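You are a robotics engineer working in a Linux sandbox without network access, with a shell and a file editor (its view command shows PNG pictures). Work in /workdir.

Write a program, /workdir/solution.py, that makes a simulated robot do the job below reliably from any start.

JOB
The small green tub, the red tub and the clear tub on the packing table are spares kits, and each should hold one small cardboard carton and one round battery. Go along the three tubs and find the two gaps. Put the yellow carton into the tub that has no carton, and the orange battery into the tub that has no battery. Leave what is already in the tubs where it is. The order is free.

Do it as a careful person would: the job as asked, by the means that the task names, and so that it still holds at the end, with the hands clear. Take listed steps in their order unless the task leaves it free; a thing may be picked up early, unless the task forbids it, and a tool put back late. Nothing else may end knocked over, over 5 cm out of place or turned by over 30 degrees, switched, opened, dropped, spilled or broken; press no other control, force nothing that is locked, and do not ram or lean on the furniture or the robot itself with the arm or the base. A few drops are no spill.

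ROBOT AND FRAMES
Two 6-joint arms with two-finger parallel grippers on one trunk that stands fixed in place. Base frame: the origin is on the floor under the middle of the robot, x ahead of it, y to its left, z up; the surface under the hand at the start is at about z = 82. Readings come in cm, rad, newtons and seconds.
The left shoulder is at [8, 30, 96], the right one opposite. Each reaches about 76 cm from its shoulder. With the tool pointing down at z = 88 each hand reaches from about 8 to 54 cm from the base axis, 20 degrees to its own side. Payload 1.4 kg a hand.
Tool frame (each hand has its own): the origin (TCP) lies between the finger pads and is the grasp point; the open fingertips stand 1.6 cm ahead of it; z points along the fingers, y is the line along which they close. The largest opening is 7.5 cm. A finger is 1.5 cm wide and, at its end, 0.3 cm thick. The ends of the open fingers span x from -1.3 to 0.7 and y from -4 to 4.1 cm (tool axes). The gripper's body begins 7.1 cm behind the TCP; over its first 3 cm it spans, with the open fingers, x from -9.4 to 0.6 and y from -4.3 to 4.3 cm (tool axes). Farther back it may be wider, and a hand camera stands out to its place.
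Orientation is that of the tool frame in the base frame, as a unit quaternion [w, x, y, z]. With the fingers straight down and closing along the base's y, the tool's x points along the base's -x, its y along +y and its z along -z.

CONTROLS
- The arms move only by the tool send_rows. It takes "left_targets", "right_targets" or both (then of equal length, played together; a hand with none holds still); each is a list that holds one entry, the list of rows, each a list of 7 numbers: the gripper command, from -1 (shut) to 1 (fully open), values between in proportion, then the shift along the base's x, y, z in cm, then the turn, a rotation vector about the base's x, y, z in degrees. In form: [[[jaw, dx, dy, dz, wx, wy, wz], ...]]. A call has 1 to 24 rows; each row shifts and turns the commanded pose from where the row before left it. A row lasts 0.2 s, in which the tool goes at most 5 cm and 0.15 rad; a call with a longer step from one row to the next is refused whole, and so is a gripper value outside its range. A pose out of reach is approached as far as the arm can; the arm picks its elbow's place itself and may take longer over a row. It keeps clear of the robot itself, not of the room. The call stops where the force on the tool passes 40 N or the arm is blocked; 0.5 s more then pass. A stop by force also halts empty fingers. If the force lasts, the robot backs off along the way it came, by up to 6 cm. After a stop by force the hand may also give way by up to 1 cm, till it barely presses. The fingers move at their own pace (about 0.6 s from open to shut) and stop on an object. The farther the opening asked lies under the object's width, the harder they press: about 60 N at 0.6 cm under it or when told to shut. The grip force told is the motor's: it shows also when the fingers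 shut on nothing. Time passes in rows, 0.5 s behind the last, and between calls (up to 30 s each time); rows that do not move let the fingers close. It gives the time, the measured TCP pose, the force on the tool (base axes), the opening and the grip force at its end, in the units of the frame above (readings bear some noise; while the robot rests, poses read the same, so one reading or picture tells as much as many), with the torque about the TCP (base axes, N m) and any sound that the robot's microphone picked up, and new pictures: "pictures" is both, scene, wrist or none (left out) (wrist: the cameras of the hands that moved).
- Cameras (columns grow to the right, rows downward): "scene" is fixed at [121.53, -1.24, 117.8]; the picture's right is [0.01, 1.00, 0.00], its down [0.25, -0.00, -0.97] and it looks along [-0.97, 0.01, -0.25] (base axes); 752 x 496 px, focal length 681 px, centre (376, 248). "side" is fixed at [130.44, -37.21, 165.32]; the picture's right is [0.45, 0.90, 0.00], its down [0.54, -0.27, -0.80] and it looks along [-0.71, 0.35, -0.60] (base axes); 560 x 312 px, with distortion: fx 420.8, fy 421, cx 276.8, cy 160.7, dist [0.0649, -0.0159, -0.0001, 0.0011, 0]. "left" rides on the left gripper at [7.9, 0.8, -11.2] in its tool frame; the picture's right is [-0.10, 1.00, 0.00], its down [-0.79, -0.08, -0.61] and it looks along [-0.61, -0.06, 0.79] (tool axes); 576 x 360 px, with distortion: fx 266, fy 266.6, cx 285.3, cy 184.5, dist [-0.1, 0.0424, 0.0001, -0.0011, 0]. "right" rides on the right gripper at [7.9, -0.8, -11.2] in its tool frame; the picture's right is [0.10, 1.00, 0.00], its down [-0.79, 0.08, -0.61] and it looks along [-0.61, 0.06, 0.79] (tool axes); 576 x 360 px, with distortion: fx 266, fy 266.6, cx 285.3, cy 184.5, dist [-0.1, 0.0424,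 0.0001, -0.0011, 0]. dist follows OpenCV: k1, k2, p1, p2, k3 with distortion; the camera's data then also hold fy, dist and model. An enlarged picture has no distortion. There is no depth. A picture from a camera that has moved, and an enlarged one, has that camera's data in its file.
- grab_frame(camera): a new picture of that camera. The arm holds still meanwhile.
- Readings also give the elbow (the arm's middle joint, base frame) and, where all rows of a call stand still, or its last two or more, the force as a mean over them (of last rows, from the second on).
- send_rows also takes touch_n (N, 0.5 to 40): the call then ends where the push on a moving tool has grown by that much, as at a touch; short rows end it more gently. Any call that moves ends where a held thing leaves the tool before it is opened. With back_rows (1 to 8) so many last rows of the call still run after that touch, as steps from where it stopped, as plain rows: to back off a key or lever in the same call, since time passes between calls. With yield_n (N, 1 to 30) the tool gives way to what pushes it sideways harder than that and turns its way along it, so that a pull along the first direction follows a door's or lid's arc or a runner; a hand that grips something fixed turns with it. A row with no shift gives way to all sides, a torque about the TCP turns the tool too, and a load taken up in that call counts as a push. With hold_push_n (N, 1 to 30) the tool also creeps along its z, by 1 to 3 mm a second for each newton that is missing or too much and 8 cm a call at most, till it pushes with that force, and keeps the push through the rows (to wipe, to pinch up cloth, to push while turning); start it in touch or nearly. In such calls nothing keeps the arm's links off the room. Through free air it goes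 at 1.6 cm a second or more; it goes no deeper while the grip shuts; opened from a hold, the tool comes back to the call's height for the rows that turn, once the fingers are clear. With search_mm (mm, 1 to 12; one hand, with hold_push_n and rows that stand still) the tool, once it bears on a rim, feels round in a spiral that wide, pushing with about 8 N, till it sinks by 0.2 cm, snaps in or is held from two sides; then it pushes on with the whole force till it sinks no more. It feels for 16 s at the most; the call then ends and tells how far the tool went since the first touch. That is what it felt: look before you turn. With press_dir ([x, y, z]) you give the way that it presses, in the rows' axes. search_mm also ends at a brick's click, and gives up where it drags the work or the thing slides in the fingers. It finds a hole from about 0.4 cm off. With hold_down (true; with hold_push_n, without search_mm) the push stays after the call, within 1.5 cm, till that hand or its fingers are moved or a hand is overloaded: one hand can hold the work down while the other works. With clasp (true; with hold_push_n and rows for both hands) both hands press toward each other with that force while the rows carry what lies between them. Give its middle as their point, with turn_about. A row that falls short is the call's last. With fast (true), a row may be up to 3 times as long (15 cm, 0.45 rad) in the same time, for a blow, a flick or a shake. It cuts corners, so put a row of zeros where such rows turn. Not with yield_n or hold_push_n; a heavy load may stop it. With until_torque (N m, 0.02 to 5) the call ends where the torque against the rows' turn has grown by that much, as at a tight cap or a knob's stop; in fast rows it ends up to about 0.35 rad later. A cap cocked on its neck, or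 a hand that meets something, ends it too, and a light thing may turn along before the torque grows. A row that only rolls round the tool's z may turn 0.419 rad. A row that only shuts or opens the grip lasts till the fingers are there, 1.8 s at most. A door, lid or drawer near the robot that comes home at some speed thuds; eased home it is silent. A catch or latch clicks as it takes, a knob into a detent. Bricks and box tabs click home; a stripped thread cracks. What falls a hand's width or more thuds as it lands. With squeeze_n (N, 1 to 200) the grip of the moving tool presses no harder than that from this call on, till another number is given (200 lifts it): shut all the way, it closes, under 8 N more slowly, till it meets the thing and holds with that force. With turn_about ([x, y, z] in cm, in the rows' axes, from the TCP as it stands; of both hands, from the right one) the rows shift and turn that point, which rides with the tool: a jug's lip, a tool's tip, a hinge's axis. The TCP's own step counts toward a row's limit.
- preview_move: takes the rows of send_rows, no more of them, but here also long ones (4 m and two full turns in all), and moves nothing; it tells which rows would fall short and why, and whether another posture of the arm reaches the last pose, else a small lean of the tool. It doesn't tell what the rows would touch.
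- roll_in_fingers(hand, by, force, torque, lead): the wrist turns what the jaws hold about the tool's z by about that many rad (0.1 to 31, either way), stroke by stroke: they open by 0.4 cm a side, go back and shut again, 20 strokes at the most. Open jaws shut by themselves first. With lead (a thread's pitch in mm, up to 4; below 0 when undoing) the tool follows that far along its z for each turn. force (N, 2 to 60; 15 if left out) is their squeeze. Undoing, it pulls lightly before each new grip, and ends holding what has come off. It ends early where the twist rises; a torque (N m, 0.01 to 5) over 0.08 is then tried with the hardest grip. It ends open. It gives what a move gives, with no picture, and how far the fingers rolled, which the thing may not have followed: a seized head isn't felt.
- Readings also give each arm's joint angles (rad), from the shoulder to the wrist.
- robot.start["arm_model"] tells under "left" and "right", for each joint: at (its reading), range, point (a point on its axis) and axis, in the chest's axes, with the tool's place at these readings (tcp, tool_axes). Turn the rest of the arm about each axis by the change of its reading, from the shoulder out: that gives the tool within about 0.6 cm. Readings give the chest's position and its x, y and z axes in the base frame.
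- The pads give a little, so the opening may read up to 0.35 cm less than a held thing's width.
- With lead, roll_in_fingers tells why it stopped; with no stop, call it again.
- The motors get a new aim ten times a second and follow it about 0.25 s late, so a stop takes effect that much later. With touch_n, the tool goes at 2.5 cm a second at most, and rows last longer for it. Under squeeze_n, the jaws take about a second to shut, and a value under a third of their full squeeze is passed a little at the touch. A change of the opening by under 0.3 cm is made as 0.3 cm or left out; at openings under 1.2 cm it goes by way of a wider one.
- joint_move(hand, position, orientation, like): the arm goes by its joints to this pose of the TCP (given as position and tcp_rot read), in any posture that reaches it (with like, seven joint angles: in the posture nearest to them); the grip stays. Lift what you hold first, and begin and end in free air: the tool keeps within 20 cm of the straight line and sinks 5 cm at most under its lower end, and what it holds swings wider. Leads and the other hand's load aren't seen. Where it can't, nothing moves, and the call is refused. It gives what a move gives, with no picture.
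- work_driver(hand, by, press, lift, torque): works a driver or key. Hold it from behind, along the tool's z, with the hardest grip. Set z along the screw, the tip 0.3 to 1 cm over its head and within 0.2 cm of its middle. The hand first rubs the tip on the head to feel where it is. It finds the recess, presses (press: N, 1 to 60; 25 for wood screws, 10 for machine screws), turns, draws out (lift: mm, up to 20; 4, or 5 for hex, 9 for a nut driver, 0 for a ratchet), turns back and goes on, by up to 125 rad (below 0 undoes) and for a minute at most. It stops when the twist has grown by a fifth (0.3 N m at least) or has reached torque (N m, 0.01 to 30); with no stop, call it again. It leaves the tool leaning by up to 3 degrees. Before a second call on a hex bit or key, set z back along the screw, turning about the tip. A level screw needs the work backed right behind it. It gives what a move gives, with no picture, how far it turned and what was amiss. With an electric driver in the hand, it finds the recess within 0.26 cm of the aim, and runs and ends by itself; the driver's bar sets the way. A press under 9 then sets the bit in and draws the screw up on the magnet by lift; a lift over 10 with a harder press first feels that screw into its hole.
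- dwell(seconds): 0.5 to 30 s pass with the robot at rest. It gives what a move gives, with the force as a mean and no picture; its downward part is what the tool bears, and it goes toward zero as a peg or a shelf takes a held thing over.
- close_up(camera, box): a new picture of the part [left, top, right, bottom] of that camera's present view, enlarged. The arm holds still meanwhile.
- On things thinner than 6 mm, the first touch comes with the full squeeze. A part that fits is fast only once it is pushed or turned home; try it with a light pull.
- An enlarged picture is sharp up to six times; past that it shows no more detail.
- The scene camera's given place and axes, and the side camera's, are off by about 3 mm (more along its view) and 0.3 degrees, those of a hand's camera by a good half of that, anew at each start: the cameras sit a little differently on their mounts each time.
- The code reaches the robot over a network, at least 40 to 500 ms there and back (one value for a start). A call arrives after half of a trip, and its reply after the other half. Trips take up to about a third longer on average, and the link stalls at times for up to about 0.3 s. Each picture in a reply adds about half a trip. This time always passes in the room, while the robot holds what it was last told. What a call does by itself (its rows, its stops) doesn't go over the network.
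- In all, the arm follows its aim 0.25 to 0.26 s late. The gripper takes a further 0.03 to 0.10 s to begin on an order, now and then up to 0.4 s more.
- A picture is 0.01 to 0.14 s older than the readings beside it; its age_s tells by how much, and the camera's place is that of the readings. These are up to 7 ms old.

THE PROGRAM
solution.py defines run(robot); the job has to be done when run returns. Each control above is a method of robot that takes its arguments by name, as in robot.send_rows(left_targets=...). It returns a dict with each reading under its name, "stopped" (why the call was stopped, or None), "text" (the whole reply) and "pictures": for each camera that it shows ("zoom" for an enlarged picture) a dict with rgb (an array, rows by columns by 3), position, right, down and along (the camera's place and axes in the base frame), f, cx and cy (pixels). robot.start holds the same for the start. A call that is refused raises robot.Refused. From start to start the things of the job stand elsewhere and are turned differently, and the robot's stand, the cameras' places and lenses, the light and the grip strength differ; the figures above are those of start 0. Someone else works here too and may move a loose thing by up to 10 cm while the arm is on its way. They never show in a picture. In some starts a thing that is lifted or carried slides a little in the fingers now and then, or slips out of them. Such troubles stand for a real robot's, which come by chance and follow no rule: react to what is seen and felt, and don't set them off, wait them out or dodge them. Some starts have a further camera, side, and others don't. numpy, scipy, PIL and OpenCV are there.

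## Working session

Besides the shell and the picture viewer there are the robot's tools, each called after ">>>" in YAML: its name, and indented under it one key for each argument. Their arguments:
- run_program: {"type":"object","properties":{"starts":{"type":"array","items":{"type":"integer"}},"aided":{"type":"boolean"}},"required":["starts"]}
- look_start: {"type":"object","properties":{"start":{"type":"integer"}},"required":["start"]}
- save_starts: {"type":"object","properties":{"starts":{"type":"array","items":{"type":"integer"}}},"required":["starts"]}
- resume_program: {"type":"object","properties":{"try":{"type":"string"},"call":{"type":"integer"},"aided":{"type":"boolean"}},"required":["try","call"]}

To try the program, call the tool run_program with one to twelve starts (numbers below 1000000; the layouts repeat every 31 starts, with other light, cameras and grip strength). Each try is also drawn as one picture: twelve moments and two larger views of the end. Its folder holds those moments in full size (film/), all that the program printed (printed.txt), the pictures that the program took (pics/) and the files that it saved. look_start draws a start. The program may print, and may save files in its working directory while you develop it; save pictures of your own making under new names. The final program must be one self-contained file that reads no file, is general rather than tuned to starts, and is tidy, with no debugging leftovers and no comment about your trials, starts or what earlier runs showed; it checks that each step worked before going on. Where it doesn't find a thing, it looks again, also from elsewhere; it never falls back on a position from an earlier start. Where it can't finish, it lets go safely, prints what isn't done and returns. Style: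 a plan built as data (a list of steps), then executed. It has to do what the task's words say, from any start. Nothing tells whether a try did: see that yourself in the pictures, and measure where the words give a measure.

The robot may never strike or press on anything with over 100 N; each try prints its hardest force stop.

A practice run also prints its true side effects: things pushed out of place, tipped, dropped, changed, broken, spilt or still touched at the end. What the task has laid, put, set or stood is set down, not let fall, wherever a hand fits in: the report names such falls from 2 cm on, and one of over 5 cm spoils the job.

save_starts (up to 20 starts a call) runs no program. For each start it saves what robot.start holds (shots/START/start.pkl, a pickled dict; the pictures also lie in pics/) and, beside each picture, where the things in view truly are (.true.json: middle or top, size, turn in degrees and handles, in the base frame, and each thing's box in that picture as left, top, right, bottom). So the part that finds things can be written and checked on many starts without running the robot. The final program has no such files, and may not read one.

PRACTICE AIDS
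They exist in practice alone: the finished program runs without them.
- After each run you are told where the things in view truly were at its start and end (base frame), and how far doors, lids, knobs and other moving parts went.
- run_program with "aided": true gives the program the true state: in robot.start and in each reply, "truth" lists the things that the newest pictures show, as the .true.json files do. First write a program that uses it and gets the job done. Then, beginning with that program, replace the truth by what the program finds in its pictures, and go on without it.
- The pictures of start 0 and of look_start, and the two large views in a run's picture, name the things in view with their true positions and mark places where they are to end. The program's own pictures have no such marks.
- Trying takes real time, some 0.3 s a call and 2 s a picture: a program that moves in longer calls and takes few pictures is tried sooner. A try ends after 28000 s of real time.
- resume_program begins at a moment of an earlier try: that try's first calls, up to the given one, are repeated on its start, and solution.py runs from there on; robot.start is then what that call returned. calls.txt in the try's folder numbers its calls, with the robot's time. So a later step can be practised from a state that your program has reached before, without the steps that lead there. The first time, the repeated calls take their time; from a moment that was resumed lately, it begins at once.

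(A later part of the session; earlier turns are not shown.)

>>> run_program:
  starts: [33,34,35,38,39,40,41,42,43,44,46,47]
  aided: true

```text
start 33: the program ran to its end; ended at 254 s after 126 calls; force stops 0; side effects: none; picture: runs/011_start33/film.png
truly, at the start (base frame, cm): valve carton middle [47.4, 5.0, 83.4], turned 108.0 degrees; finished badge tub middle [58.4, -8.9, 83.7], turned 69.0 degrees; rechargeable cell middle [42.8, 20.2, 82.7], turned -9.0 degrees; weak valve tub middle [61.0, 10.0, 84.0], turned 90.0 degrees; postal scale on button middle [48.7, -24.5, 85.6], slid to -0.0 (shut 0.0, open 0.2); postal scale tare button middle [48.7, -39.5, 85.6], slid to -0.0 (shut 0.0, open 0.2); rechargeable cell middle [54.6, 25.0, 83.1], turned 90.0 degrees; postal scale middle [58.0, -32.0, 83.7], turned -90.0 degrees; food box middle [59.0, 25.0, 85.0], turned -180.0 degrees; scale pan middle [61.5, -32.0, 86.6], slid to -0.0 (shut -0.2, open 0.8); valve carton middle [61.5, 25.0, 83.8], turned 90.0 degrees; valve carton middle [58.5, 10.0, 83.8], turned 90.0 degrees; packed mailer middle [51.0, -57.0, 83.5], turned -86.0 degrees; rechargeable cell middle [59.4, -6.1, 83.1], turned 69.0 degrees; stationery drawer middle [57.2, -53.7, 69.8], slid to 0.0 (shut 0.0, open 33.6); upper die middle [74.5, 32.0, 93.9], slid to 5.5 (shut -0.2, open 5.7)
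truly, at the end (base frame, cm): valve carton middle [58.0, -10.9, 83.8], turned 69.0 degrees; finished badge tub middle [58.4, -8.9, 83.7], turned 70.0 degrees; rechargeable cell middle [66.6, 11.5, 83.1], turned 175.0 degrees; weak valve tub middle [61.0, 10.0, 84.0], turned 90.0 degrees; postal scale tare button middle [48.7, -39.5, 85.6], slid to -0.0 (shut 0.0, open 0.2); postal scale on button middle [48.7, -24.5, 85.6], slid to -0.0 (shut 0.0, open 0.2); rechargeable cell middle [54.6, 25.0, 83.1], turned 90.0 degrees; postal scale middle [58.0, -32.0, 83.7], turned -90.0 degrees; food box middle [59.0, 25.0, 85.0], turned -180.0 degrees; packed mailer middle [51.0, -57.0, 83.5], turned -86.0 degrees; scale pan middle [61.5, -32.0, 86.6], slid to -0.0 (shut -0.2, open 0.8); valve carton middle [61.5, 25.0, 83.8], turned 90.0 degrees; valve carton middle [58.3, 10.0, 83.8], turned 91.0 degrees; stationery drawer middle [57.2, -53.7, 69.8], slid to 0.0 (shut 0.0, open 33.6); rechargeable cell middle [59.5, -6.1, 83.1], turned 70.0 degrees; upper die middle [74.5, 32.0, 93.9], slid to 5.5 (shut -0.2, open 5.7)
truly, parts that move: postal scale on button slides from 0 (shut) to 2 (open) mm: -0 at the start, -0 to -0 on the way, -0 at the end; postal scale tare button slides from 0 (shut) to 2 (open) mm: -0 at the start, -0 to -0 on the way, -0 at the end; scale pan slides from -2 (shut) to 8 (open) mm: -0 at the start, -0 to -0 on the way, -0 at the end; stationery drawer slides from 0 (shut) to 336 (open) mm: 0 at the start, 0 to 0 on the way, 0 at the end; upper die slides from -2 (shut) to 57 (open) mm: 55 at the start, 55 to 55 on the way, 55 at the end; mailer drawer slides from 0 (shut) to 336 (open) mm: 0 at the start, 0 to 0 on the way, 0 at the end; label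 printer print button slides from 0 (shut) to 2 (open) mm: -0 at the start, -0 to -0 on the way, -0 at the end; sealer arm turns from 14 (shut) to 0 (open) degrees: 14 at the start, 14 to 14 on the way, 14 at the end
looks 26 real 379

start 34: the program ran to its end; ended at 274 s after 151 calls; force stops 0; side effects: none; picture: runs/011_start34/film.png
truly, at the start (base frame, cm): valve carton middle [53.3, -12.8, 83.4], turned 27.0 degrees; finished badge tub middle [64.4, -5.0, 83.7], turned -82.0 degrees; rechargeable cell middle [48.7, 13.6, 82.7], turned 78.0 degrees; weak valve tub middle [66.0, 10.0, 84.0], turned 90.0 degrees; postal scale on button middle [53.7, -24.5, 85.6], slid to -0.0 (shut 0.0, open 0.2); postal scale tare button middle [53.7, -39.5, 85.6], slid to -0.0 (shut 0.0, open 0.2); rechargeable cell middle [59.6, 25.0, 83.1], turned 90.0 degrees; postal scale middle [63.0, -32.0, 83.7], turned -90.0 degrees; food box middle [64.0, 25.0, 85.0], turned -180.0 degrees; scale pan middle [66.5, -32.0, 86.6], slid to -0.0 (shut -0.2, open 0.8); valve carton middle [66.5, 25.0, 83.8], turned 90.0 degrees; valve carton middle [63.5, 10.0, 83.8], turned 90.0 degrees; packed mailer middle [56.0, -57.0, 83.5], turned -86.0 degrees; rechargeable cell middle [64.8, -8.0, 83.1], turned -82.0 degrees; stationery drawer middle [62.2, -53.7, 69.8], slid to 0.0 (shut 0.0, open 33.6); mailer drawer middle [62.2, 5.0, 69.8], slid to 0.0 (shut 0.0, open 33.6)
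truly, at the end (base frame, cm): valve carton middle [64.8, -3.7, 83.8], turned 99.0 degrees; finished badge tub middle [64.6, -4.9, 83.7], turned -82.0 degrees; rechargeable cell middle [70.9, 11.2, 83.1], turned -5.0 degrees; weak valve tub middle [66.0, 10.0, 84.0], turned 90.0 degrees; postal scale tare button middle [53.7, -39.5, 85.6], slid to -0.0 (shut 0.0, open 0.2); postal scale on button middle [53.7, -24.5, 85.6], slid to -0.0 (shut 0.0, open 0.2); rechargeable cell middle [59.6, 25.0, 83.1], turned 90.0 degrees; postal scale middle [63.0, -32.0, 83.7], turned -90.0 degrees; packed mailer middle [56.0, -57.0, 83.5], turned -86.0 degrees; food box middle [64.0, 25.0, 85.0], turned -180.0 degrees; scale pan middle [66.5, -32.0, 86.6], slid to -0.0 (shut -0.2, open 0.8); valve carton middle [66.5, 25.0, 83.8], turned 90.0 degrees; valve carton middle [63.4, 10.0, 83.8], turned 90.0 degrees
truly, parts that move: postal scale on button slides from 0 (shut) to 2 (open) mm: -0 at the start, -0 to -0 on the way, -0 at the end; postal scale tare button slides from 0 (shut) to 2 (open) mm: -0 at the start, -0 to -0 on the way, -0 at the end; scale pan slides from -2 (shut) to 8 (open) mm: -0 at the start, -0 to -0 on the way, -0 at the end; stationery drawer slides from 0 (shut) to 336 (open) mm: 0 at the start, 0 to 0 on the way, 0 at the end; mailer drawer slides from 0 (shut) to 336 (open) mm: 0 at the start, 0 to 0 on the way, 0 at the end; upper die slides from -2 (shut) to 57 (open) mm: 55 at the start, 55 to 55 on the way, 55 at the end; badge drawer slides from 0 (shut) to 336 (open) mm: 0 at the start, 0 to 0 on the way, 0 at the end; sealer arm turns from 14 (shut) to 0 (open) degrees: 14 at the start, 14 to 14 on the way, 14 at the end
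looks 25 real 405

start 35: the program ran to its end; ended at 296 s after 146 calls; force stops 0; side effects: none; picture: runs/011_start35/film.png
truly, at the start (base frame, cm): valve carton middle [46.9, -1.7, 83.4], turned 146.0 degrees; finished badge tub middle [58.9, -12.5, 83.7], turned 67.0 degrees; rechargeable cell middle [42.8, 16.9, 82.7], turned 164.0 degrees; weak valve tub middle [61.0, 5.0, 84.0], turned 90.0 degrees; postal scale on button middle [48.7, -29.5, 85.6], slid to -0.0 (shut 0.0, open 0.2); postal scale tare button middle [48.7, -44.5, 85.6], slid to -0.0 (shut 0.0, open 0.2); rechargeable cell middle [54.6, 20.0, 83.1], turned 90.0 degrees; postal scale middle [58.0, -37.0, 83.7], turned -90.0 degrees; food box middle [59.0, 20.0, 85.0], turned -180.0 degrees; scale pan middle [61.5, -37.0, 86.6], slid to -0.0 (shut -0.2, open 0.8); valve carton middle [61.5, 20.0, 83.8], turned 90.0 degrees; rechargeable cell middle [60.1, -9.7, 83.1], turned 67.0 degrees; valve carton middle [58.5, 5.0, 83.8], turned 90.0 degrees; packed mailer middle [51.0, -62.0, 83.5], turned -86.0 degrees; upper die middle [74.5, 27.0, 93.9], slid to 5.5 (shut -0.2, open 5.7); stationery drawer middle [57.2, -58.7, 69.8], slid to 0.0 (shut 0.0, open 33.6)
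truly, at the end (base frame, cm): valve carton middle [58.7, -14.0, 83.8], turned 66.0 degrees; finished badge tub middle [59.2, -12.5, 83.7], turned 68.0 degrees; rechargeable cell middle [66.0, 5.3, 83.1], turned -17.0 degrees; weak valve tub middle [61.0, 5.0, 84.0], turned 90.0 degrees; postal scale on button middle [48.7, -29.5, 85.6], slid to -0.0 (shut 0.0, open 0.2); postal scale tare button middle [48.7, -44.5, 85.6], slid to -0.0 (shut 0.0, open 0.2); postal scale middle [58.0, -37.0, 83.7], turned -90.0 degrees; rechargeable cell middle [54.6, 20.0, 83.1], turned 90.0 degrees; scale pan middle [61.5, -37.0, 86.6], slid to -0.0 (shut -0.2, open 0.8); food box middle [59.0, 20.0, 85.0], turned -180.0 degrees; packed mailer middle [51.0, -62.0, 83.5], turned -86.0 degrees; valve carton middle [61.5, 20.0, 83.8], turned 90.0 degrees; rechargeable cell middle [60.4, -9.7, 83.1], turned 68.0 degrees; valve carton middle [58.5, 5.0, 83.8], turned 90.0 degrees; badge drawer middle [57.2, 58.7, 69.8], slid to 0.0 (shut 0.0, open 33.6); stationery drawer middle [57.2, -58.7, 69.8], slid to 0.0 (shut 0.0, open 33.6)
truly, parts that move: postal scale on button slides from 0 (shut) to 2 (open) mm: -0 at the start, -0 to -0 on the way, -0 at the end; postal scale tare button slides from 0 (shut) to 2 (open) mm: -0 at the start, -0 to -0 on the way, -0 at the end; scale pan slides from -2 (shut) to 8 (open) mm: -0 at the start, -0 to -0 on the way, -0 at the end; upper die slides from -2 (shut) to 57 (open) mm: 55 at the start, 55 to 55 on the way, 55 at the end; stationery drawer slides from 0 (shut) to 336 (open) mm: 0 at the start, 0 to 0 on the way, 0 at the end; badge drawer slides from 0 (shut) to 336 (open) mm: 0 at the start, 0 to 0 on the way, 0 at the end; mailer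 drawer slides from 0 (shut) to 336 (open) mm: 0 at the start, 0 to 0 on the way, 0 at the end; badge press lever turns from 55 (shut) to 0 (open) degrees: 55 at the start, 55 to 55 on the way, 55 at the end
looks 26 real 460

start 38: the program ran to its end; ended at 372 s after 183 calls; force stops 0; side effects: none; picture: runs/011_start38/film.png
truly, at the start (base frame, cm): valve carton middle [41.7, -15.8, 83.4], turned 47.0 degrees; finished badge tub middle [58.3, -6.7, 83.7], turned -139.0 degrees; rechargeable cell middle [50.3, 8.5, 82.7], turned -122.0 degrees; weak valve tub middle [61.0, 10.0, 84.0], turned 90.0 degrees; postal scale on button middle [48.7, -24.5, 85.6], slid to -0.0 (shut 0.0, open 0.2); postal scale tare button middle [48.7, -39.5, 85.6], slid to -0.0 (shut 0.0, open 0.2); rechargeable cell middle [54.6, 25.0, 83.1], turned 90.0 degrees; postal scale middle [58.0, -32.0, 83.7], turned -90.0 degrees; food box middle [59.0, 25.0, 85.0], turned -180.0 degrees; scale pan middle [61.5, -32.0, 86.6], slid to -0.0 (shut -0.2, open 0.8); valve carton middle [61.5, 25.0, 83.8], turned 90.0 degrees; rechargeable cell middle [56.1, -8.7, 83.1], turned -139.0 degrees; valve carton middle [58.5, 10.0, 83.8], turned 90.0 degrees; packed mailer middle [51.0, -57.0, 83.5], turned -86.0 degrees; stationery drawer middle [57.2, -53.7, 69.8], slid to 0.0 (shut 0.0, open 33.6); upper die middle [74.5, 32.0, 93.9], slid to 5.5 (shut -0.2, open 5.7)
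truly, at the end (base frame, cm): valve carton middle [59.4, -5.9, 83.8], turned -138.0 degrees; finished badge tub middle [58.4, -6.7, 83.7], turned -139.0 degrees; rechargeable cell middle [64.7, 8.0, 83.1], turned -37.0 degrees; weak valve tub middle [61.0, 10.0, 84.0], turned 90.0 degrees; postal scale tare button middle [48.7, -39.5, 85.6], slid to -0.0 (shut 0.0, open 0.2); postal scale on button middle [48.7, -24.5, 85.6], slid to -0.0 (shut 0.0, open 0.2); rechargeable cell middle [54.6, 25.0, 83.1], turned 90.0 degrees; postal scale middle [58.0, -32.0, 83.7], turned -90.0 degrees; packed mailer middle [51.0, -57.0, 83.5], turned -86.0 degrees; food box middle [59.0, 25.0, 85.0], turned -180.0 degrees; scale pan middle [61.5, -32.0, 86.6], slid to -0.0 (shut -0.2, open 0.8); valve carton middle [61.5, 25.0, 83.8], turned 90.0 degrees; rechargeable cell middle [56.1, -8.6, 83.1], turned -139.0 degrees; valve carton middle [58.1, 10.4, 83.8], turned 91.0 degrees; stationery drawer middle [57.2, -53.7, 69.8], slid to 0.0 (shut 0.0, open 33.6); cd case middle [67.5, -57.0, 85.6], turned -93.0 degrees
truly, parts that move: postal scale on button slides from 0 (shut) to 2 (open) mm: -0 at the start, -0 to -0 on the way, -0 at the end; postal scale tare button slides from 0 (shut) to 2 (open) mm: -0 at the start, -0 to -0 on the way, -0 at the end; scale pan slides from -2 (shut) to 8 (open) mm: -0 at the start, -0 to -0 on the way, -0 at the end; stationery drawer slides from 0 (shut) to 336 (open) mm: 0 at the start, 0 to 0 on the way, 0 at the end; upper die slides from -2 (shut) to 57 (open) mm: 55 at the start, 55 to 55 on the way, 55 at the end; mailer drawer slides from 0 (shut) to 336 (open) mm: 0 at the start, 0 to 0 on the way, 0 at the end; label printer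 print button slides from 0 (shut) to 2 (open) mm: -0 at the start, -0 to -0 on the way, -0 at the end; sealer arm turns from 14 (shut) to 0 (open) degrees: 14 at the start, 14 to 14 on the way, 14 at the end
101s Going again: the yellow carton has moved.
153s Going again: stopped in row 5 (right hand): the held thing left the tool; the commanded pose is now the measured one.
looks 32 real 544

start 39: the program ran to its end; ended at 272 s after 136 calls; force stops 0; side effects: none; picture: runs/011_start39/film.png
truly, at the start (base frame, cm): valve carton middle [51.0, -9.3, 83.4], turned 81.0 degrees; finished badge tub middle [62.0, -6.7, 83.7], turned 97.0 degrees; rechargeable cell middle [51.6, 15.5, 82.7], turned 145.0 degrees; weak valve tub middle [66.0, 10.0, 84.0], turned 90.0 degrees; postal scale on button middle [53.7, -24.5, 85.6], slid to -0.0 (shut 0.0, open 0.2); postal scale tare button middle [53.7, -39.5, 85.6], slid to -0.0 (shut 0.0, open 0.2); rechargeable cell middle [59.6, 25.0, 83.1], turned 90.0 degrees; postal scale middle [63.0, -32.0, 83.7], turned -90.0 degrees; food box middle [64.0, 25.0, 85.0], turned -180.0 degrees; scale pan middle [66.5, -32.0, 86.6], slid to -0.0 (shut -0.2, open 0.8); valve carton middle [66.5, 25.0, 83.8], turned 90.0 degrees; valve carton middle [63.5, 10.0, 83.8], turned 90.0 degrees; packed mailer middle [56.0, -57.0, 83.5], turned -86.0 degrees; rechargeable cell middle [61.6, -3.7, 83.1], turned 97.0 degrees; stationery drawer middle [62.2, -53.7, 69.8], slid to 0.0 (shut 0.0, open 33.6); mailer drawer middle [62.2, 5.0, 69.8], slid to 0.0 (shut 0.0, open 33.6)
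truly, at the end (base frame, cm): valve carton middle [63.1, -8.3, 83.8], turned 97.0 degrees; finished badge tub middle [62.4, -6.6, 83.7], turned 97.0 degrees; rechargeable cell middle [70.8, 10.3, 83.1], turned -13.0 degrees; weak valve tub middle [66.0, 10.0, 84.0], turned 90.0 degrees; postal scale tare button middle [53.7, -39.5, 85.6], slid to -0.0 (shut 0.0, open 0.2); postal scale on button middle [53.7, -24.5, 85.6], slid to -0.0 (shut 0.0, open 0.2); rechargeable cell middle [59.6, 25.0, 83.1], turned 90.0 degrees; postal scale middle [63.0, -32.0, 83.7], turned -90.0 degrees; packed mailer middle [56.0, -57.0, 83.5], turned -86.0 degrees; food box middle [64.0, 25.0, 85.0], turned -180.0 degrees; scale pan middle [66.5, -32.0, 86.6], slid to -0.0 (shut -0.2, open 0.8); valve carton middle [66.5, 25.0, 83.8], turned 90.0 degrees; valve carton middle [63.5, 9.9, 83.8], turned 89.0 degrees
truly, parts that move: postal scale on button slides from 0 (shut) to 2 (open) mm: -0 at the start, -0 to -0 on the way, -0 at the end; postal scale tare button slides from 0 (shut) to 2 (open) mm: -0 at the start, -0 to -0 on the way, -0 at the end; scale pan slides from -2 (shut) to 8 (open) mm: -0 at the start, -0 to -0 on the way, -0 at the end; stationery drawer slides from 0 (shut) to 336 (open) mm: 0 at the start, 0 to 0 on the way, 0 at the end; mailer drawer slides from 0 (shut) to 336 (open) mm: 0 at the start, 0 to 0 on the way, 0 at the end; upper die slides from -2 (shut) to 57 (open) mm: 55 at the start, 55 to 55 on the way, 55 at the end; sealer arm turns from 14 (shut) to 0 (open) degrees: 14 at the start, 14 to 14 on the way, 14 at the end; sealer timer knob turns from 0 (shut) to 150 (open) degrees: 75 at the start, 75 to 75 on the way, 75 at the end
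looks 26 real 435

start 40: the program ran to its end; ended at 271 s after 139 calls; force stops 0; side effects: none; picture: runs/011_start40/film.png
truly, at the start (base frame, cm): valve carton middle [49.0, 12.2, 83.4], turned -3.0 degrees; finished badge tub middle [61.7, -1.4, 83.7], turned 155.0 degrees; rechargeable cell middle [50.7, 20.2, 82.7], turned -131.0 degrees; weak valve tub middle [66.0, 15.0, 84.0], turned 90.0 degrees; postal scale tare button middle [53.7, -34.5, 85.6], slid to -0.0 (shut 0.0, open 0.2); postal scale on button middle [53.7, -19.5, 85.6], slid to -0.0 (shut 0.0, open 0.2); rechargeable cell middle [59.6, 30.0, 83.1], turned 90.0 degrees; postal scale middle [63.0, -27.0, 83.7], turned -90.0 degrees; food box middle [64.0, 30.0, 85.0], turned -180.0 degrees; valve carton middle [66.5, 30.0, 83.8], turned 90.0 degrees; scale pan middle [66.5, -27.0, 86.6], slid to -0.0 (shut -0.2, open 0.8); packed mailer middle [56.0, -52.0, 83.5], turned -86.0 degrees; valve carton middle [63.5, 15.0, 83.8], turned 90.0 degrees; stationery drawer middle [62.2, -48.7, 69.8], slid to 0.0 (shut 0.0, open 33.6); mailer drawer middle [62.2, 10.0, 69.8], slid to 0.0 (shut 0.0, open 33.6); rechargeable cell middle [59.0, -0.1, 83.1], turned 155.0 degrees
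truly, at the end (base frame, cm): valve carton middle [63.1, -2.8, 83.8], turned 15.0 degrees; finished badge tub middle [61.8, -1.5, 83.7], turned 154.0 degrees; rechargeable cell middle [70.8, 15.8, 83.1], turned -21.0 degrees; weak valve tub middle [66.0, 15.0, 84.0], turned 90.0 degrees; postal scale tare button middle [53.7, -34.5, 85.6], slid to -0.0 (shut 0.0, open 0.2); postal scale on button middle [53.7, -19.5, 85.6], slid to -0.0 (shut 0.0, open 0.2); rechargeable cell middle [59.6, 30.0, 83.1], turned 90.0 degrees; packed mailer middle [56.0, -52.0, 83.5], turned -86.0 degrees; postal scale middle [63.0, -27.0, 83.7], turned -90.0 degrees; food box middle [64.0, 30.0, 85.0], turned -180.0 degrees; scale pan middle [66.5, -27.0, 86.6], slid to -0.0 (shut -0.2, open 0.8); valve carton middle [66.5, 30.0, 83.8], turned 90.0 degrees; valve carton middle [63.5, 15.0, 83.8], turned 90.0 degrees; stationery drawer middle [62.2, -48.7, 69.8], slid to 0.0 (shut 0.0, open 33.6); self inking stamp middle [54.0, -70.0, 85.7], turned -90.0 degrees
truly, parts that move: postal scale tare button slides from 0 (shut) to 2 (open) mm: -0 at the start, -0 to -0 on the way, -0 at the end; postal scale on button slides from 0 (shut) to 2 (open) mm: -0 at the start, -0 to -0 on the way, -0 at the end; scale pan slides from -2 (shut) to 8 (open) mm: -0 at the start, -0 to -0 on the way, -0 at the end; stationery drawer slides from 0 (shut) to 336 (open) mm: 0 at the start, 0 to 0 on the way, 0 at the end; mailer drawer slides from 0 (shut) to 336 (open) mm: 0 at the start, 0 to 0 on the way, 0 at the end; badge press lever turns from 55 (shut) to 0 (open) degrees: 55 at the start, 55 to 55 on the way, 55 at the end; upper die slides from -2 (shut) to 57 (open) mm: 55 at the start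, 55 to 55 on the way, 55 at the end; sealer arm turns from 14 (shut) to 0 (open) degrees: 14 at the start, 14 to 14 on the way, 14 at the end
looks 26 real 433

start 41: the program ran to its end; ended at 261 s after 135 calls; force stops 0; side effects: none; picture: runs/011_start41/film.png
truly, at the start (base frame, cm): valve carton middle [48.4, 1.5, 83.4], turned -83.0 degrees; finished badge tub middle [62.8, -5.3, 83.7], turned 3.0 degrees; rechargeable cell middle [48.2, 29.1, 82.7], turned 80.0 degrees; weak valve tub middle [66.0, 15.0, 84.0], turned 90.0 degrees; postal scale tare button middle [53.7, -34.5, 85.6], slid to -0.0 (shut 0.0, open 0.2); postal scale on button middle [53.7, -19.5, 85.6], slid to -0.0 (shut 0.0, open 0.2); rechargeable cell middle [59.6, 30.0, 83.1], turned 90.0 degrees; postal scale middle [63.0, -27.0, 83.7], turned -90.0 degrees; food box middle [64.0, 30.0, 85.0], turned -180.0 degrees; scale pan middle [66.5, -27.0, 86.6], slid to -0.0 (shut -0.2, open 0.8); valve carton middle [66.5, 30.0, 83.8], turned 90.0 degrees; packed mailer middle [56.0, -52.0, 83.5], turned -86.0 degrees; valve carton middle [63.5, 15.0, 83.8], turned 90.0 degrees; stationery drawer middle [62.2, -48.7, 69.8], slid to 0.0 (shut 0.0, open 33.6); mailer drawer middle [62.2, 10.0, 69.8], slid to 0.0 (shut 0.0, open 33.6); rechargeable cell middle [65.8, -5.1, 83.1], turned 3.0 degrees
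truly, at the end (base frame, cm): valve carton middle [60.7, -4.4, 83.8], turned 3.0 degrees; finished badge tub middle [62.9, -5.2, 83.7], turned 2.0 degrees; rechargeable cell middle [70.6, 16.3, 83.1], turned 156.0 degrees; weak valve tub middle [66.0, 15.0, 84.0], turned 90.0 degrees; postal scale tare button middle [53.7, -34.5, 85.6], slid to -0.0 (shut 0.0, open 0.2); postal scale on button middle [53.7, -19.5, 85.6], slid to -0.0 (shut 0.0, open 0.2); rechargeable cell middle [59.6, 30.0, 83.1], turned 90.0 degrees; packed mailer middle [56.0, -52.0, 83.5], turned -86.0 degrees; food box middle [64.0, 30.0, 85.0], turned -180.0 degrees; postal scale middle [63.0, -27.0, 83.7], turned -90.0 degrees; valve carton middle [66.5, 30.0, 83.8], turned 90.0 degrees; scale pan middle [66.5, -27.0, 86.6], slid to -0.0 (shut -0.2, open 0.8); valve carton middle [63.5, 15.0, 83.8], turned 90.0 degrees; self inking stamp middle [54.0, -70.0, 85.7], turned -90.0 degrees; stationery drawer middle [62.2, -48.7, 69.8], slid to 0.0 (shut 0.0, open 33.6)
truly, parts that move: postal scale tare button slides from 0 (shut) to 2 (open) mm: -0 at the start, -0 to -0 on the way, -0 at the end; postal scale on button slides from 0 (shut) to 2 (open) mm: -0 at the start, -0 to -0 on the way, -0 at the end; scale pan slides from -2 (shut) to 8 (open) mm: -0 at the start, -0 to -0 on the way, -0 at the end; stationery drawer slides from 0 (shut) to 336 (open) mm: 0 at the start, 0 to 0 on the way, 0 at the end; mailer drawer slides from 0 (shut) to 336 (open) mm: 0 at the start, 0 to 0 on the way, 0 at the end; upper die slides from -2 (shut) to 57 (open) mm: 55 at the start, 55 to 55 on the way, 55 at the end; sealer arm turns from 14 (shut) to 0 (open) degrees: 14 at the start, 14 to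 14 on the way, 14 at the end; label printer print button slides from 0 (shut) to 2 (open) mm: -0 at the start, -0 to -0 on the way, -0 at the end
looks 26 real 419

start 42: the program ran to its end; ended at 311 s after 128 calls; force stops 0; side effects: none; picture: runs/011_start42/film.png
truly, at the start (base frame, cm): valve carton middle [46.9, -14.8, 83.4], turned 71.0 degrees; finished badge tub middle [63.4, -5.2, 83.7], turned -93.0 degrees; rechargeable cell middle [53.0, 11.2, 82.7], turned -58.0 degrees; weak valve tub middle [66.0, 10.0, 84.0], turned 90.0 degrees; postal scale on button middle [53.7, -24.5, 85.6], slid to -0.0 (shut 0.0, open 0.2); postal scale tare button middle [53.7, -39.5, 85.6], slid to -0.0 (shut 0.0, open 0.2); rechargeable cell middle [59.6, 25.0, 83.1], turned 90.0 degrees; postal scale middle [63.0, -32.0, 83.7], turned -90.0 degrees; food box middle [64.0, 25.0, 85.0], turned -180.0 degrees; scale pan middle [66.5, -32.0, 86.6], slid to -0.0 (shut -0.2, open 0.8); valve carton middle [66.5, 25.0, 83.8], turned 90.0 degrees; valve carton middle [63.5, 10.0, 83.8], turned 90.0 degrees; packed mailer middle [56.0, -57.0, 83.5], turned -86.0 degrees; rechargeable cell middle [63.3, -8.2, 83.1], turned -93.0 degrees; stationery drawer middle [62.2, -53.7, 69.8], slid to 0.0 (shut 0.0, open 33.6); mailer drawer middle [62.2, 5.0, 69.8], slid to 0.0 (shut 0.0, open 33.6)
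truly, at the end (base frame, cm): valve carton middle [63.6, -4.6, 83.8], turned 84.0 degrees; finished badge tub middle [63.4, -5.2, 83.7], turned -93.0 degrees; rechargeable cell middle [70.6, 10.7, 83.1], turned -34.0 degrees; weak valve tub middle [66.0, 10.0, 84.0], turned 90.0 degrees; postal scale tare button middle [53.7, -39.5, 85.6], slid to -0.0 (shut 0.0, open 0.2); postal scale on button middle [53.7, -24.5, 85.6], slid to -0.0 (shut 0.0, open 0.2); rechargeable cell middle [59.6, 25.0, 83.1], turned 90.0 degrees; postal scale middle [63.0, -32.0, 83.7], turned -90.0 degrees; packed mailer middle [56.0, -57.0, 83.5], turned -86.0 degrees; food box middle [64.0, 25.0, 85.0], turned -180.0 degrees; scale pan middle [66.5, -32.0, 86.6], slid to -0.0 (shut -0.2, open 0.8); valve carton middle [66.5, 25.0, 83.8], turned 90.0 degrees; valve carton middle [63.5, 10.0, 83.8], turned 90.0 degrees; stationery drawer middle [62.2, -53.7, 69.8], slid to 0.0 (shut 0.0, open 33.6); rechargeable cell middle [63.3, -8.2, 83.1], turned -93.0 degrees
truly, parts that move: postal scale on button slides from 0 (shut) to 2 (open) mm: -0 at the start, -0 to -0 on the way, -0 at the end; postal scale tare button slides from 0 (shut) to 2 (open) mm: -0 at the start, -0 to -0 on the way, -0 at the end; scale pan slides from -2 (shut) to 8 (open) mm: -0 at the start, -0 to -0 on the way, -0 at the end; stationery drawer slides from 0 (shut) to 336 (open) mm: 0 at the start, 0 to 0 on the way, 0 at the end; mailer drawer slides from 0 (shut) to 336 (open) mm: 0 at the start, 0 to 0 on the way, 0 at the end; badge drawer slides from 0 (shut) to 336 (open) mm: 0 at the start, 0 to 0 on the way, 0 at the end; badge press lever turns from 55 (shut) to 0 (open) degrees: 55 at the start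, 55 to 55 on the way, 55 at the end; upper die slides from -2 (shut) to 57 (open) mm: 55 at the start, 55 to 55 on the way, 55 at the end
201s Going again: the orange battery has moved.
looks 28 real 484

start 43: the program ran to its end; ended at 357 s after 196 calls; force stops 1, the hardest at 40 N; side effects: none; picture: runs/011_start43/film.png
truly, at the start (base frame, cm): valve carton middle [45.9, -6.5, 83.4], turned 3.0 degrees; finished badge tub middle [63.7, -8.0, 83.7], turned -162.0 degrees; rechargeable cell middle [54.0, 6.6, 82.7], turned 99.0 degrees; weak valve tub middle [66.0, 10.0, 84.0], turned 90.0 degrees; postal scale on button middle [53.7, -24.5, 85.6], slid to -0.0 (shut 0.0, open 0.2); postal scale tare button middle [53.7, -39.5, 85.6], slid to -0.0 (shut 0.0, open 0.2); rechargeable cell middle [59.6, 25.0, 83.1], turned 90.0 degrees; postal scale middle [63.0, -32.0, 83.7], turned -90.0 degrees; food box middle [64.0, 25.0, 85.0], turned -180.0 degrees; scale pan middle [66.5, -32.0, 86.6], slid to -0.0 (shut -0.2, open 0.8); valve carton middle [66.5, 25.0, 83.8], turned 90.0 degrees; rechargeable cell middle [60.9, -9.0, 83.1], turned -162.0 degrees; valve carton middle [63.5, 10.0, 83.8], turned 90.0 degrees; packed mailer middle [56.0, -57.0, 83.5], turned -86.0 degrees; stationery drawer middle [62.2, -53.7, 69.8], slid to 0.0 (shut 0.0, open 33.6); mailer drawer middle [62.2, 5.0, 69.8], slid to 0.0 (shut 0.0, open 33.6)
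truly, at the end (base frame, cm): valve carton middle [65.9, -7.7, 83.8], turned -161.0 degrees; finished badge tub middle [63.7, -8.1, 83.7], turned -162.0 degrees; rechargeable cell middle [71.3, 11.5, 83.1], turned 6.0 degrees; weak valve tub middle [66.0, 10.0, 84.0], turned 90.0 degrees; postal scale tare button middle [53.7, -39.5, 85.6], slid to -0.0 (shut 0.0, open 0.2); postal scale on button middle [53.7, -24.5, 85.6], slid to -0.0 (shut 0.0, open 0.2); rechargeable cell middle [59.6, 25.0, 83.1], turned 90.0 degrees; postal scale middle [63.0, -32.0, 83.7], turned -90.0 degrees; packed mailer middle [56.0, -57.0, 83.5], turned -86.0 degrees; food box middle [64.0, 25.0, 85.0], turned -180.0 degrees; scale pan middle [66.5, -32.0, 86.6], slid to -0.0 (shut -0.2, open 0.8); valve carton middle [66.5, 25.0, 83.8], turned 90.0 degrees; rechargeable cell middle [60.9, -9.0, 83.1], turned -162.0 degrees; valve carton middle [63.4, 10.0, 83.8], turned 90.0 degrees
truly, parts that move: postal scale on button slides from 0 (shut) to 2 (open) mm: -0 at the start, -0 to -0 on the way, -0 at the end; postal scale tare button slides from 0 (shut) to 2 (open) mm: -0 at the start, -0 to -0 on the way, -0 at the end; scale pan slides from -2 (shut) to 8 (open) mm: -0 at the start, -0 to -0 on the way, -0 at the end; stationery drawer slides from 0 (shut) to 336 (open) mm: 0 at the start, 0 to 0 on the way, 0 at the end; mailer drawer slides from 0 (shut) to 336 (open) mm: 0 at the start, 0 to 0 on the way, 0 at the end; upper die slides from -2 (shut) to 57 (open) mm: 55 at the start, 55 to 55 on the way, 55 at the end; sealer arm turns from 14 (shut) to 0 (open) degrees: 14 at the start, 14 to 14 on the way, 14 at the end; label printer print button slides from 0 (shut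) to 2 (open) mm: -0 at the start, -0 to -0 on the way, -0 at the end
152s NOT DONE: put the yellow carton into its tub: stopped in row 3 (right hand): the force on the tool passed its limit at 40 N (the readings are from after the stop); the commanded pose is now the measured one.
208s Going again: stopped in row 6 (left hand): the held thing left the tool; the commanded pose is now the measured one.
260s Going again: stopped in row 1 (left hand): the held thing left the tool; the commanded pose is now the measured one.
looks 33 real 534

start 44: the program ran to its end; ended at 389 s after 194 calls; force stops 0; side effects: none; picture: runs/011_start44/film.png
truly, at the start (base frame, cm): valve carton middle [54.8, -11.2, 83.4], turned -140.0 degrees; finished badge tub middle [66.0, -8.0, 83.7], turned 90.0 degrees; rechargeable cell middle [47.4, 23.7, 82.7], turned -149.0 degrees; weak valve tub middle [66.0, 10.0, 84.0], turned 90.0 degrees; postal scale on button middle [53.7, -24.5, 85.6], slid to -0.0 (shut 0.0, open 0.2); postal scale tare button middle [53.7, -39.5, 85.6], slid to -0.0 (shut 0.0, open 0.2); rechargeable cell middle [59.6, 25.0, 83.1], turned 90.0 degrees; postal scale middle [63.0, -32.0, 83.7], turned -90.0 degrees; food box middle [64.0, 25.0, 85.0], turned -180.0 degrees; scale pan middle [66.5, -32.0, 86.6], slid to -0.0 (shut -0.2, open 0.8); valve carton middle [66.5, 25.0, 83.8], turned 90.0 degrees; valve carton middle [63.5, 10.0, 83.8], turned 90.0 degrees; packed mailer middle [56.0, -57.0, 83.5], turned -86.0 degrees; rechargeable cell middle [66.0, -5.0, 83.1], turned 90.0 degrees; stationery drawer middle [62.2, -53.7, 69.8], slid to 0.0 (shut 0.0, open 33.6); mailer drawer middle [62.2, 5.0, 69.8], slid to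 0.0 (shut 0.0, open 33.6)
truly, at the end (base frame, cm): valve carton middle [66.5, -10.4, 83.8], turned -96.0 degrees; finished badge tub middle [66.1, -8.0, 83.7], turned 90.0 degrees; rechargeable cell middle [71.3, 10.3, 83.1], turned -28.0 degrees; weak valve tub middle [66.6, 10.1, 84.0], turned 89.0 degrees; postal scale tare button middle [53.7, -39.5, 85.6], slid to -0.0 (shut 0.0, open 0.2); postal scale on button middle [53.7, -24.5, 85.6], slid to -0.0 (shut 0.0, open 0.2); rechargeable cell middle [59.6, 25.0, 83.1], turned 90.0 degrees; postal scale middle [63.0, -32.0, 83.7], turned -90.0 degrees; packed mailer middle [56.0, -57.0, 83.5], turned -86.0 degrees; food box middle [64.0, 25.0, 85.0], turned -180.0 degrees; scale pan middle [66.5, -32.0, 86.6], slid to -0.0 (shut -0.2, open 0.8); valve carton middle [66.5, 25.0, 83.8], turned 90.0 degrees; valve carton middle [64.1, 10.1, 83.8], turned 89.0 degrees; stationery drawer middle [62.2, -53.7, 69.8], slid to 0.0 (shut 0.0, open 33.6)
truly, parts that move: postal scale on button slides from 0 (shut) to 2 (open) mm: -0 at the start, -0 to -0 on the way, -0 at the end; postal scale tare button slides from 0 (shut) to 2 (open) mm: -0 at the start, -0 to -0 on the way, -0 at the end; scale pan slides from -2 (shut) to 8 (open) mm: -0 at the start, -0 to -0 on the way, -0 at the end; stationery drawer slides from 0 (shut) to 336 (open) mm: 0 at the start, 0 to 0 on the way, 0 at the end; mailer drawer slides from 0 (shut) to 336 (open) mm: 0 at the start, 0 to 0 on the way, 0 at the end; upper die slides from -2 (shut) to 57 (open) mm: 55 at the start, 55 to 55 on the way, 55 at the end; sealer arm turns from 14 (shut) to 0 (open) degrees: 14 at the start, 14 to 14 on the way, 14 at the end; label printer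 print button slides from 0 (shut) to 2 (open) mm: -0 at the start, -0 to -0 on the way, -0 at the end
238s Going again: stopped in row 5 (left hand): the held thing left the tool; the commanded pose is now the measured one.
316s Going again: the orange battery is held up 4.1 cm before its place.
looks 33 real 541

start 46: the program ran to its end; ended at 354 s after 214 calls; force stops 0; side effects: none; picture: runs/011_start46/film.png
truly, at the start (base frame, cm): valve carton middle [45.1, 7.4, 83.4], turned 85.0 degrees; finished badge tub middle [63.7, -5.3, 83.7], turned 164.0 degrees; rechargeable cell middle [55.2, 19.2, 82.7], turned 18.0 degrees; weak valve tub middle [66.0, 15.0, 84.0], turned 90.0 degrees; postal scale tare button middle [53.7, -34.5, 85.6], slid to -0.0 (shut 0.0, open 0.2); postal scale on button middle [53.7, -19.5, 85.6], slid to -0.0 (shut 0.0, open 0.2); rechargeable cell middle [59.6, 30.0, 83.1], turned 90.0 degrees; postal scale middle [63.0, -27.0, 83.7], turned -90.0 degrees; food box middle [64.0, 30.0, 85.0], turned -180.0 degrees; scale pan middle [66.5, -27.0, 86.6], slid to -0.0 (shut -0.2, open 0.8); valve carton middle [66.5, 30.0, 83.8], turned 90.0 degrees; packed mailer middle [56.0, -52.0, 83.5], turned -86.0 degrees; valve carton middle [63.5, 15.0, 83.8], turned 90.0 degrees; rechargeable cell middle [60.8, -4.5, 83.1], turned 164.0 degrees; stationery drawer middle [62.2, -48.7, 69.8], slid to 0.0 (shut 0.0, open 33.6); mailer drawer middle [62.2, 10.0, 69.8], slid to 0.0 (shut 0.0, open 33.6)
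truly, at the end (base frame, cm): valve carton middle [65.3, -4.9, 83.8], turned 160.0 degrees; finished badge tub middle [64.3, -5.0, 83.7], turned 163.0 degrees; rechargeable cell middle [68.4, 11.0, 83.1], turned 102.0 degrees; weak valve tub middle [66.0, 15.0, 84.0], turned 90.0 degrees; postal scale tare button middle [53.7, -34.5, 85.6], slid to -0.0 (shut 0.0, open 0.2); postal scale on button middle [53.7, -19.5, 85.6], slid to -0.0 (shut 0.0, open 0.2); rechargeable cell middle [59.6, 30.0, 83.1], turned 90.0 degrees; packed mailer middle [56.0, -52.0, 83.5], turned -86.0 degrees; postal scale middle [63.0, -27.0, 83.7], turned -90.0 degrees; food box middle [64.0, 30.0, 85.0], turned -180.0 degrees; scale pan middle [66.5, -27.0, 86.6], slid to -0.0 (shut -0.2, open 0.8); valve carton middle [66.5, 30.0, 83.8], turned 90.0 degrees; valve carton middle [63.5, 15.0, 83.8], turned 90.0 degrees; self inking stamp middle [54.0, -70.0, 85.7], turned -90.0 degrees; stationery drawer middle [62.2, -48.7, 69.8], slid to 0.0 (shut 0.0, open 33.6)
truly, parts that move: postal scale tare button slides from 0 (shut) to 2 (open) mm: -0 at the start, -0 to -0 on the way, -0 at the end; postal scale on button slides from 0 (shut) to 2 (open) mm: -0 at the start, -0 to -0 on the way, -0 at the end; scale pan slides from -2 (shut) to 8 (open) mm: -0 at the start, -0 to -0 on the way, -0 at the end; stationery drawer slides from 0 (shut) to 336 (open) mm: 0 at the start, 0 to 0 on the way, 0 at the end; mailer drawer slides from 0 (shut) to 336 (open) mm: 0 at the start, 0 to 0 on the way, 0 at the end; upper die slides from -2 (shut) to 57 (open) mm: 55 at the start, 55 to 55 on the way, 55 at the end; label printer print button slides from 0 (shut) to 2 (open) mm: -0 at the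 start, -0 to -0 on the way, -0 at the end; sealer arm turns from 14 (shut) to 0 (open) degrees: 14 at the start, 14 to 14 on the way, 14 at the end
205s Going again: the fingers shut to 0.0 cm, which is not the width of the orange battery.
292s Going again: the orange battery is held up 1.1 cm before its place.
looks 34 real 531

start 47: the program ran to its end; ended at 250 s after 137 calls; force stops 0; side effects: none; picture: runs/011_start47/film.png
truly, at the start (base frame, cm): valve carton middle [44.4, -15.5, 83.4], turned 25.0 degrees; finished badge tub middle [59.4, -13.5, 83.7], turned 12.0 degrees; rechargeable cell middle [52.3, 0.1, 82.7], turned -166.0 degrees; weak valve tub middle [66.0, 5.0, 84.0], turned 90.0 degrees; postal scale on button middle [53.7, -29.5, 85.6], slid to -0.0 (shut 0.0, open 0.2); postal scale tare button middle [53.7, -44.5, 85.6], slid to -0.0 (shut 0.0, open 0.2); rechargeable cell middle [59.6, 20.0, 83.1], turned 90.0 degrees; postal scale middle [63.0, -37.0, 83.7], turned -90.0 degrees; food box middle [64.0, 20.0, 85.0], turned -180.0 degrees; scale pan middle [66.5, -37.0, 86.6], slid to -0.0 (shut -0.2, open 0.8); rechargeable cell middle [62.3, -12.9, 83.1], turned 12.0 degrees; valve carton middle [66.5, 20.0, 83.8], turned 90.0 degrees; valve carton middle [63.5, 5.0, 83.8], turned 90.0 degrees; packed mailer middle [56.0, -62.0, 83.5], turned -86.0 degrees; upper die middle [79.5, 27.0, 93.9], slid to 5.5 (shut -0.2, open 5.7); badge drawer middle [62.2, 58.7, 69.8], slid to 0.0 (shut 0.0, open 33.6)
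truly, at the end (base frame, cm): valve carton middle [57.3, -13.4, 83.8], turned -166.0 degrees; finished badge tub middle [59.4, -13.5, 83.7], turned 12.0 degrees; rechargeable cell middle [68.3, 2.0, 83.1], turned -89.0 degrees; weak valve tub middle [66.0, 5.0, 84.0], turned 90.0 degrees; postal scale on button middle [53.7, -29.5, 85.6], slid to -0.0 (shut 0.0, open 0.2); postal scale tare button middle [53.7, -44.5, 85.6], slid to -0.0 (shut 0.0, open 0.2); postal scale middle [63.0, -37.0, 83.7], turned -90.0 degrees; rechargeable cell middle [59.6, 20.0, 83.1], turned 90.0 degrees; scale pan middle [66.5, -37.0, 86.6], slid to -0.0 (shut -0.2, open 0.8); food box middle [64.0, 20.0, 85.0], turned -180.0 degrees; packed mailer middle [56.0, -62.0, 83.5], turned -86.0 degrees; valve carton middle [66.5, 20.0, 83.8], turned 90.0 degrees; rechargeable cell middle [62.3, -12.9, 83.1], turned 12.0 degrees
truly, parts that move: postal scale on button slides from 0 (shut) to 2 (open) mm: -0 at the start, -0 to -0 on the way, -0 at the end; postal scale tare button slides from 0 (shut) to 2 (open) mm: -0 at the start, -0 to -0 on the way, -0 at the end; scale pan slides from -2 (shut) to 8 (open) mm: -0 at the start, -0 to -0 on the way, -0 at the end; upper die slides from -2 (shut) to 57 (open) mm: 55 at the start, 55 to 55 on the way, 55 at the end; badge drawer slides from 0 (shut) to 336 (open) mm: 0 at the start, 0 to 0 on the way, 0 at the end; mailer drawer slides from 0 (shut) to 336 (open) mm: 0 at the start, 0 to 0 on the way, 0 at the end; badge press lever turns from 55 (shut) to 0 (open) degrees: 55 at the start, 55 to 55 on the way, 55 at the end; label printer print button slides from 0 (shut) to 2 (open) mm: -0 at the start, -0 to -0 on the way, -0 at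 the end
looks 26 real 379
```

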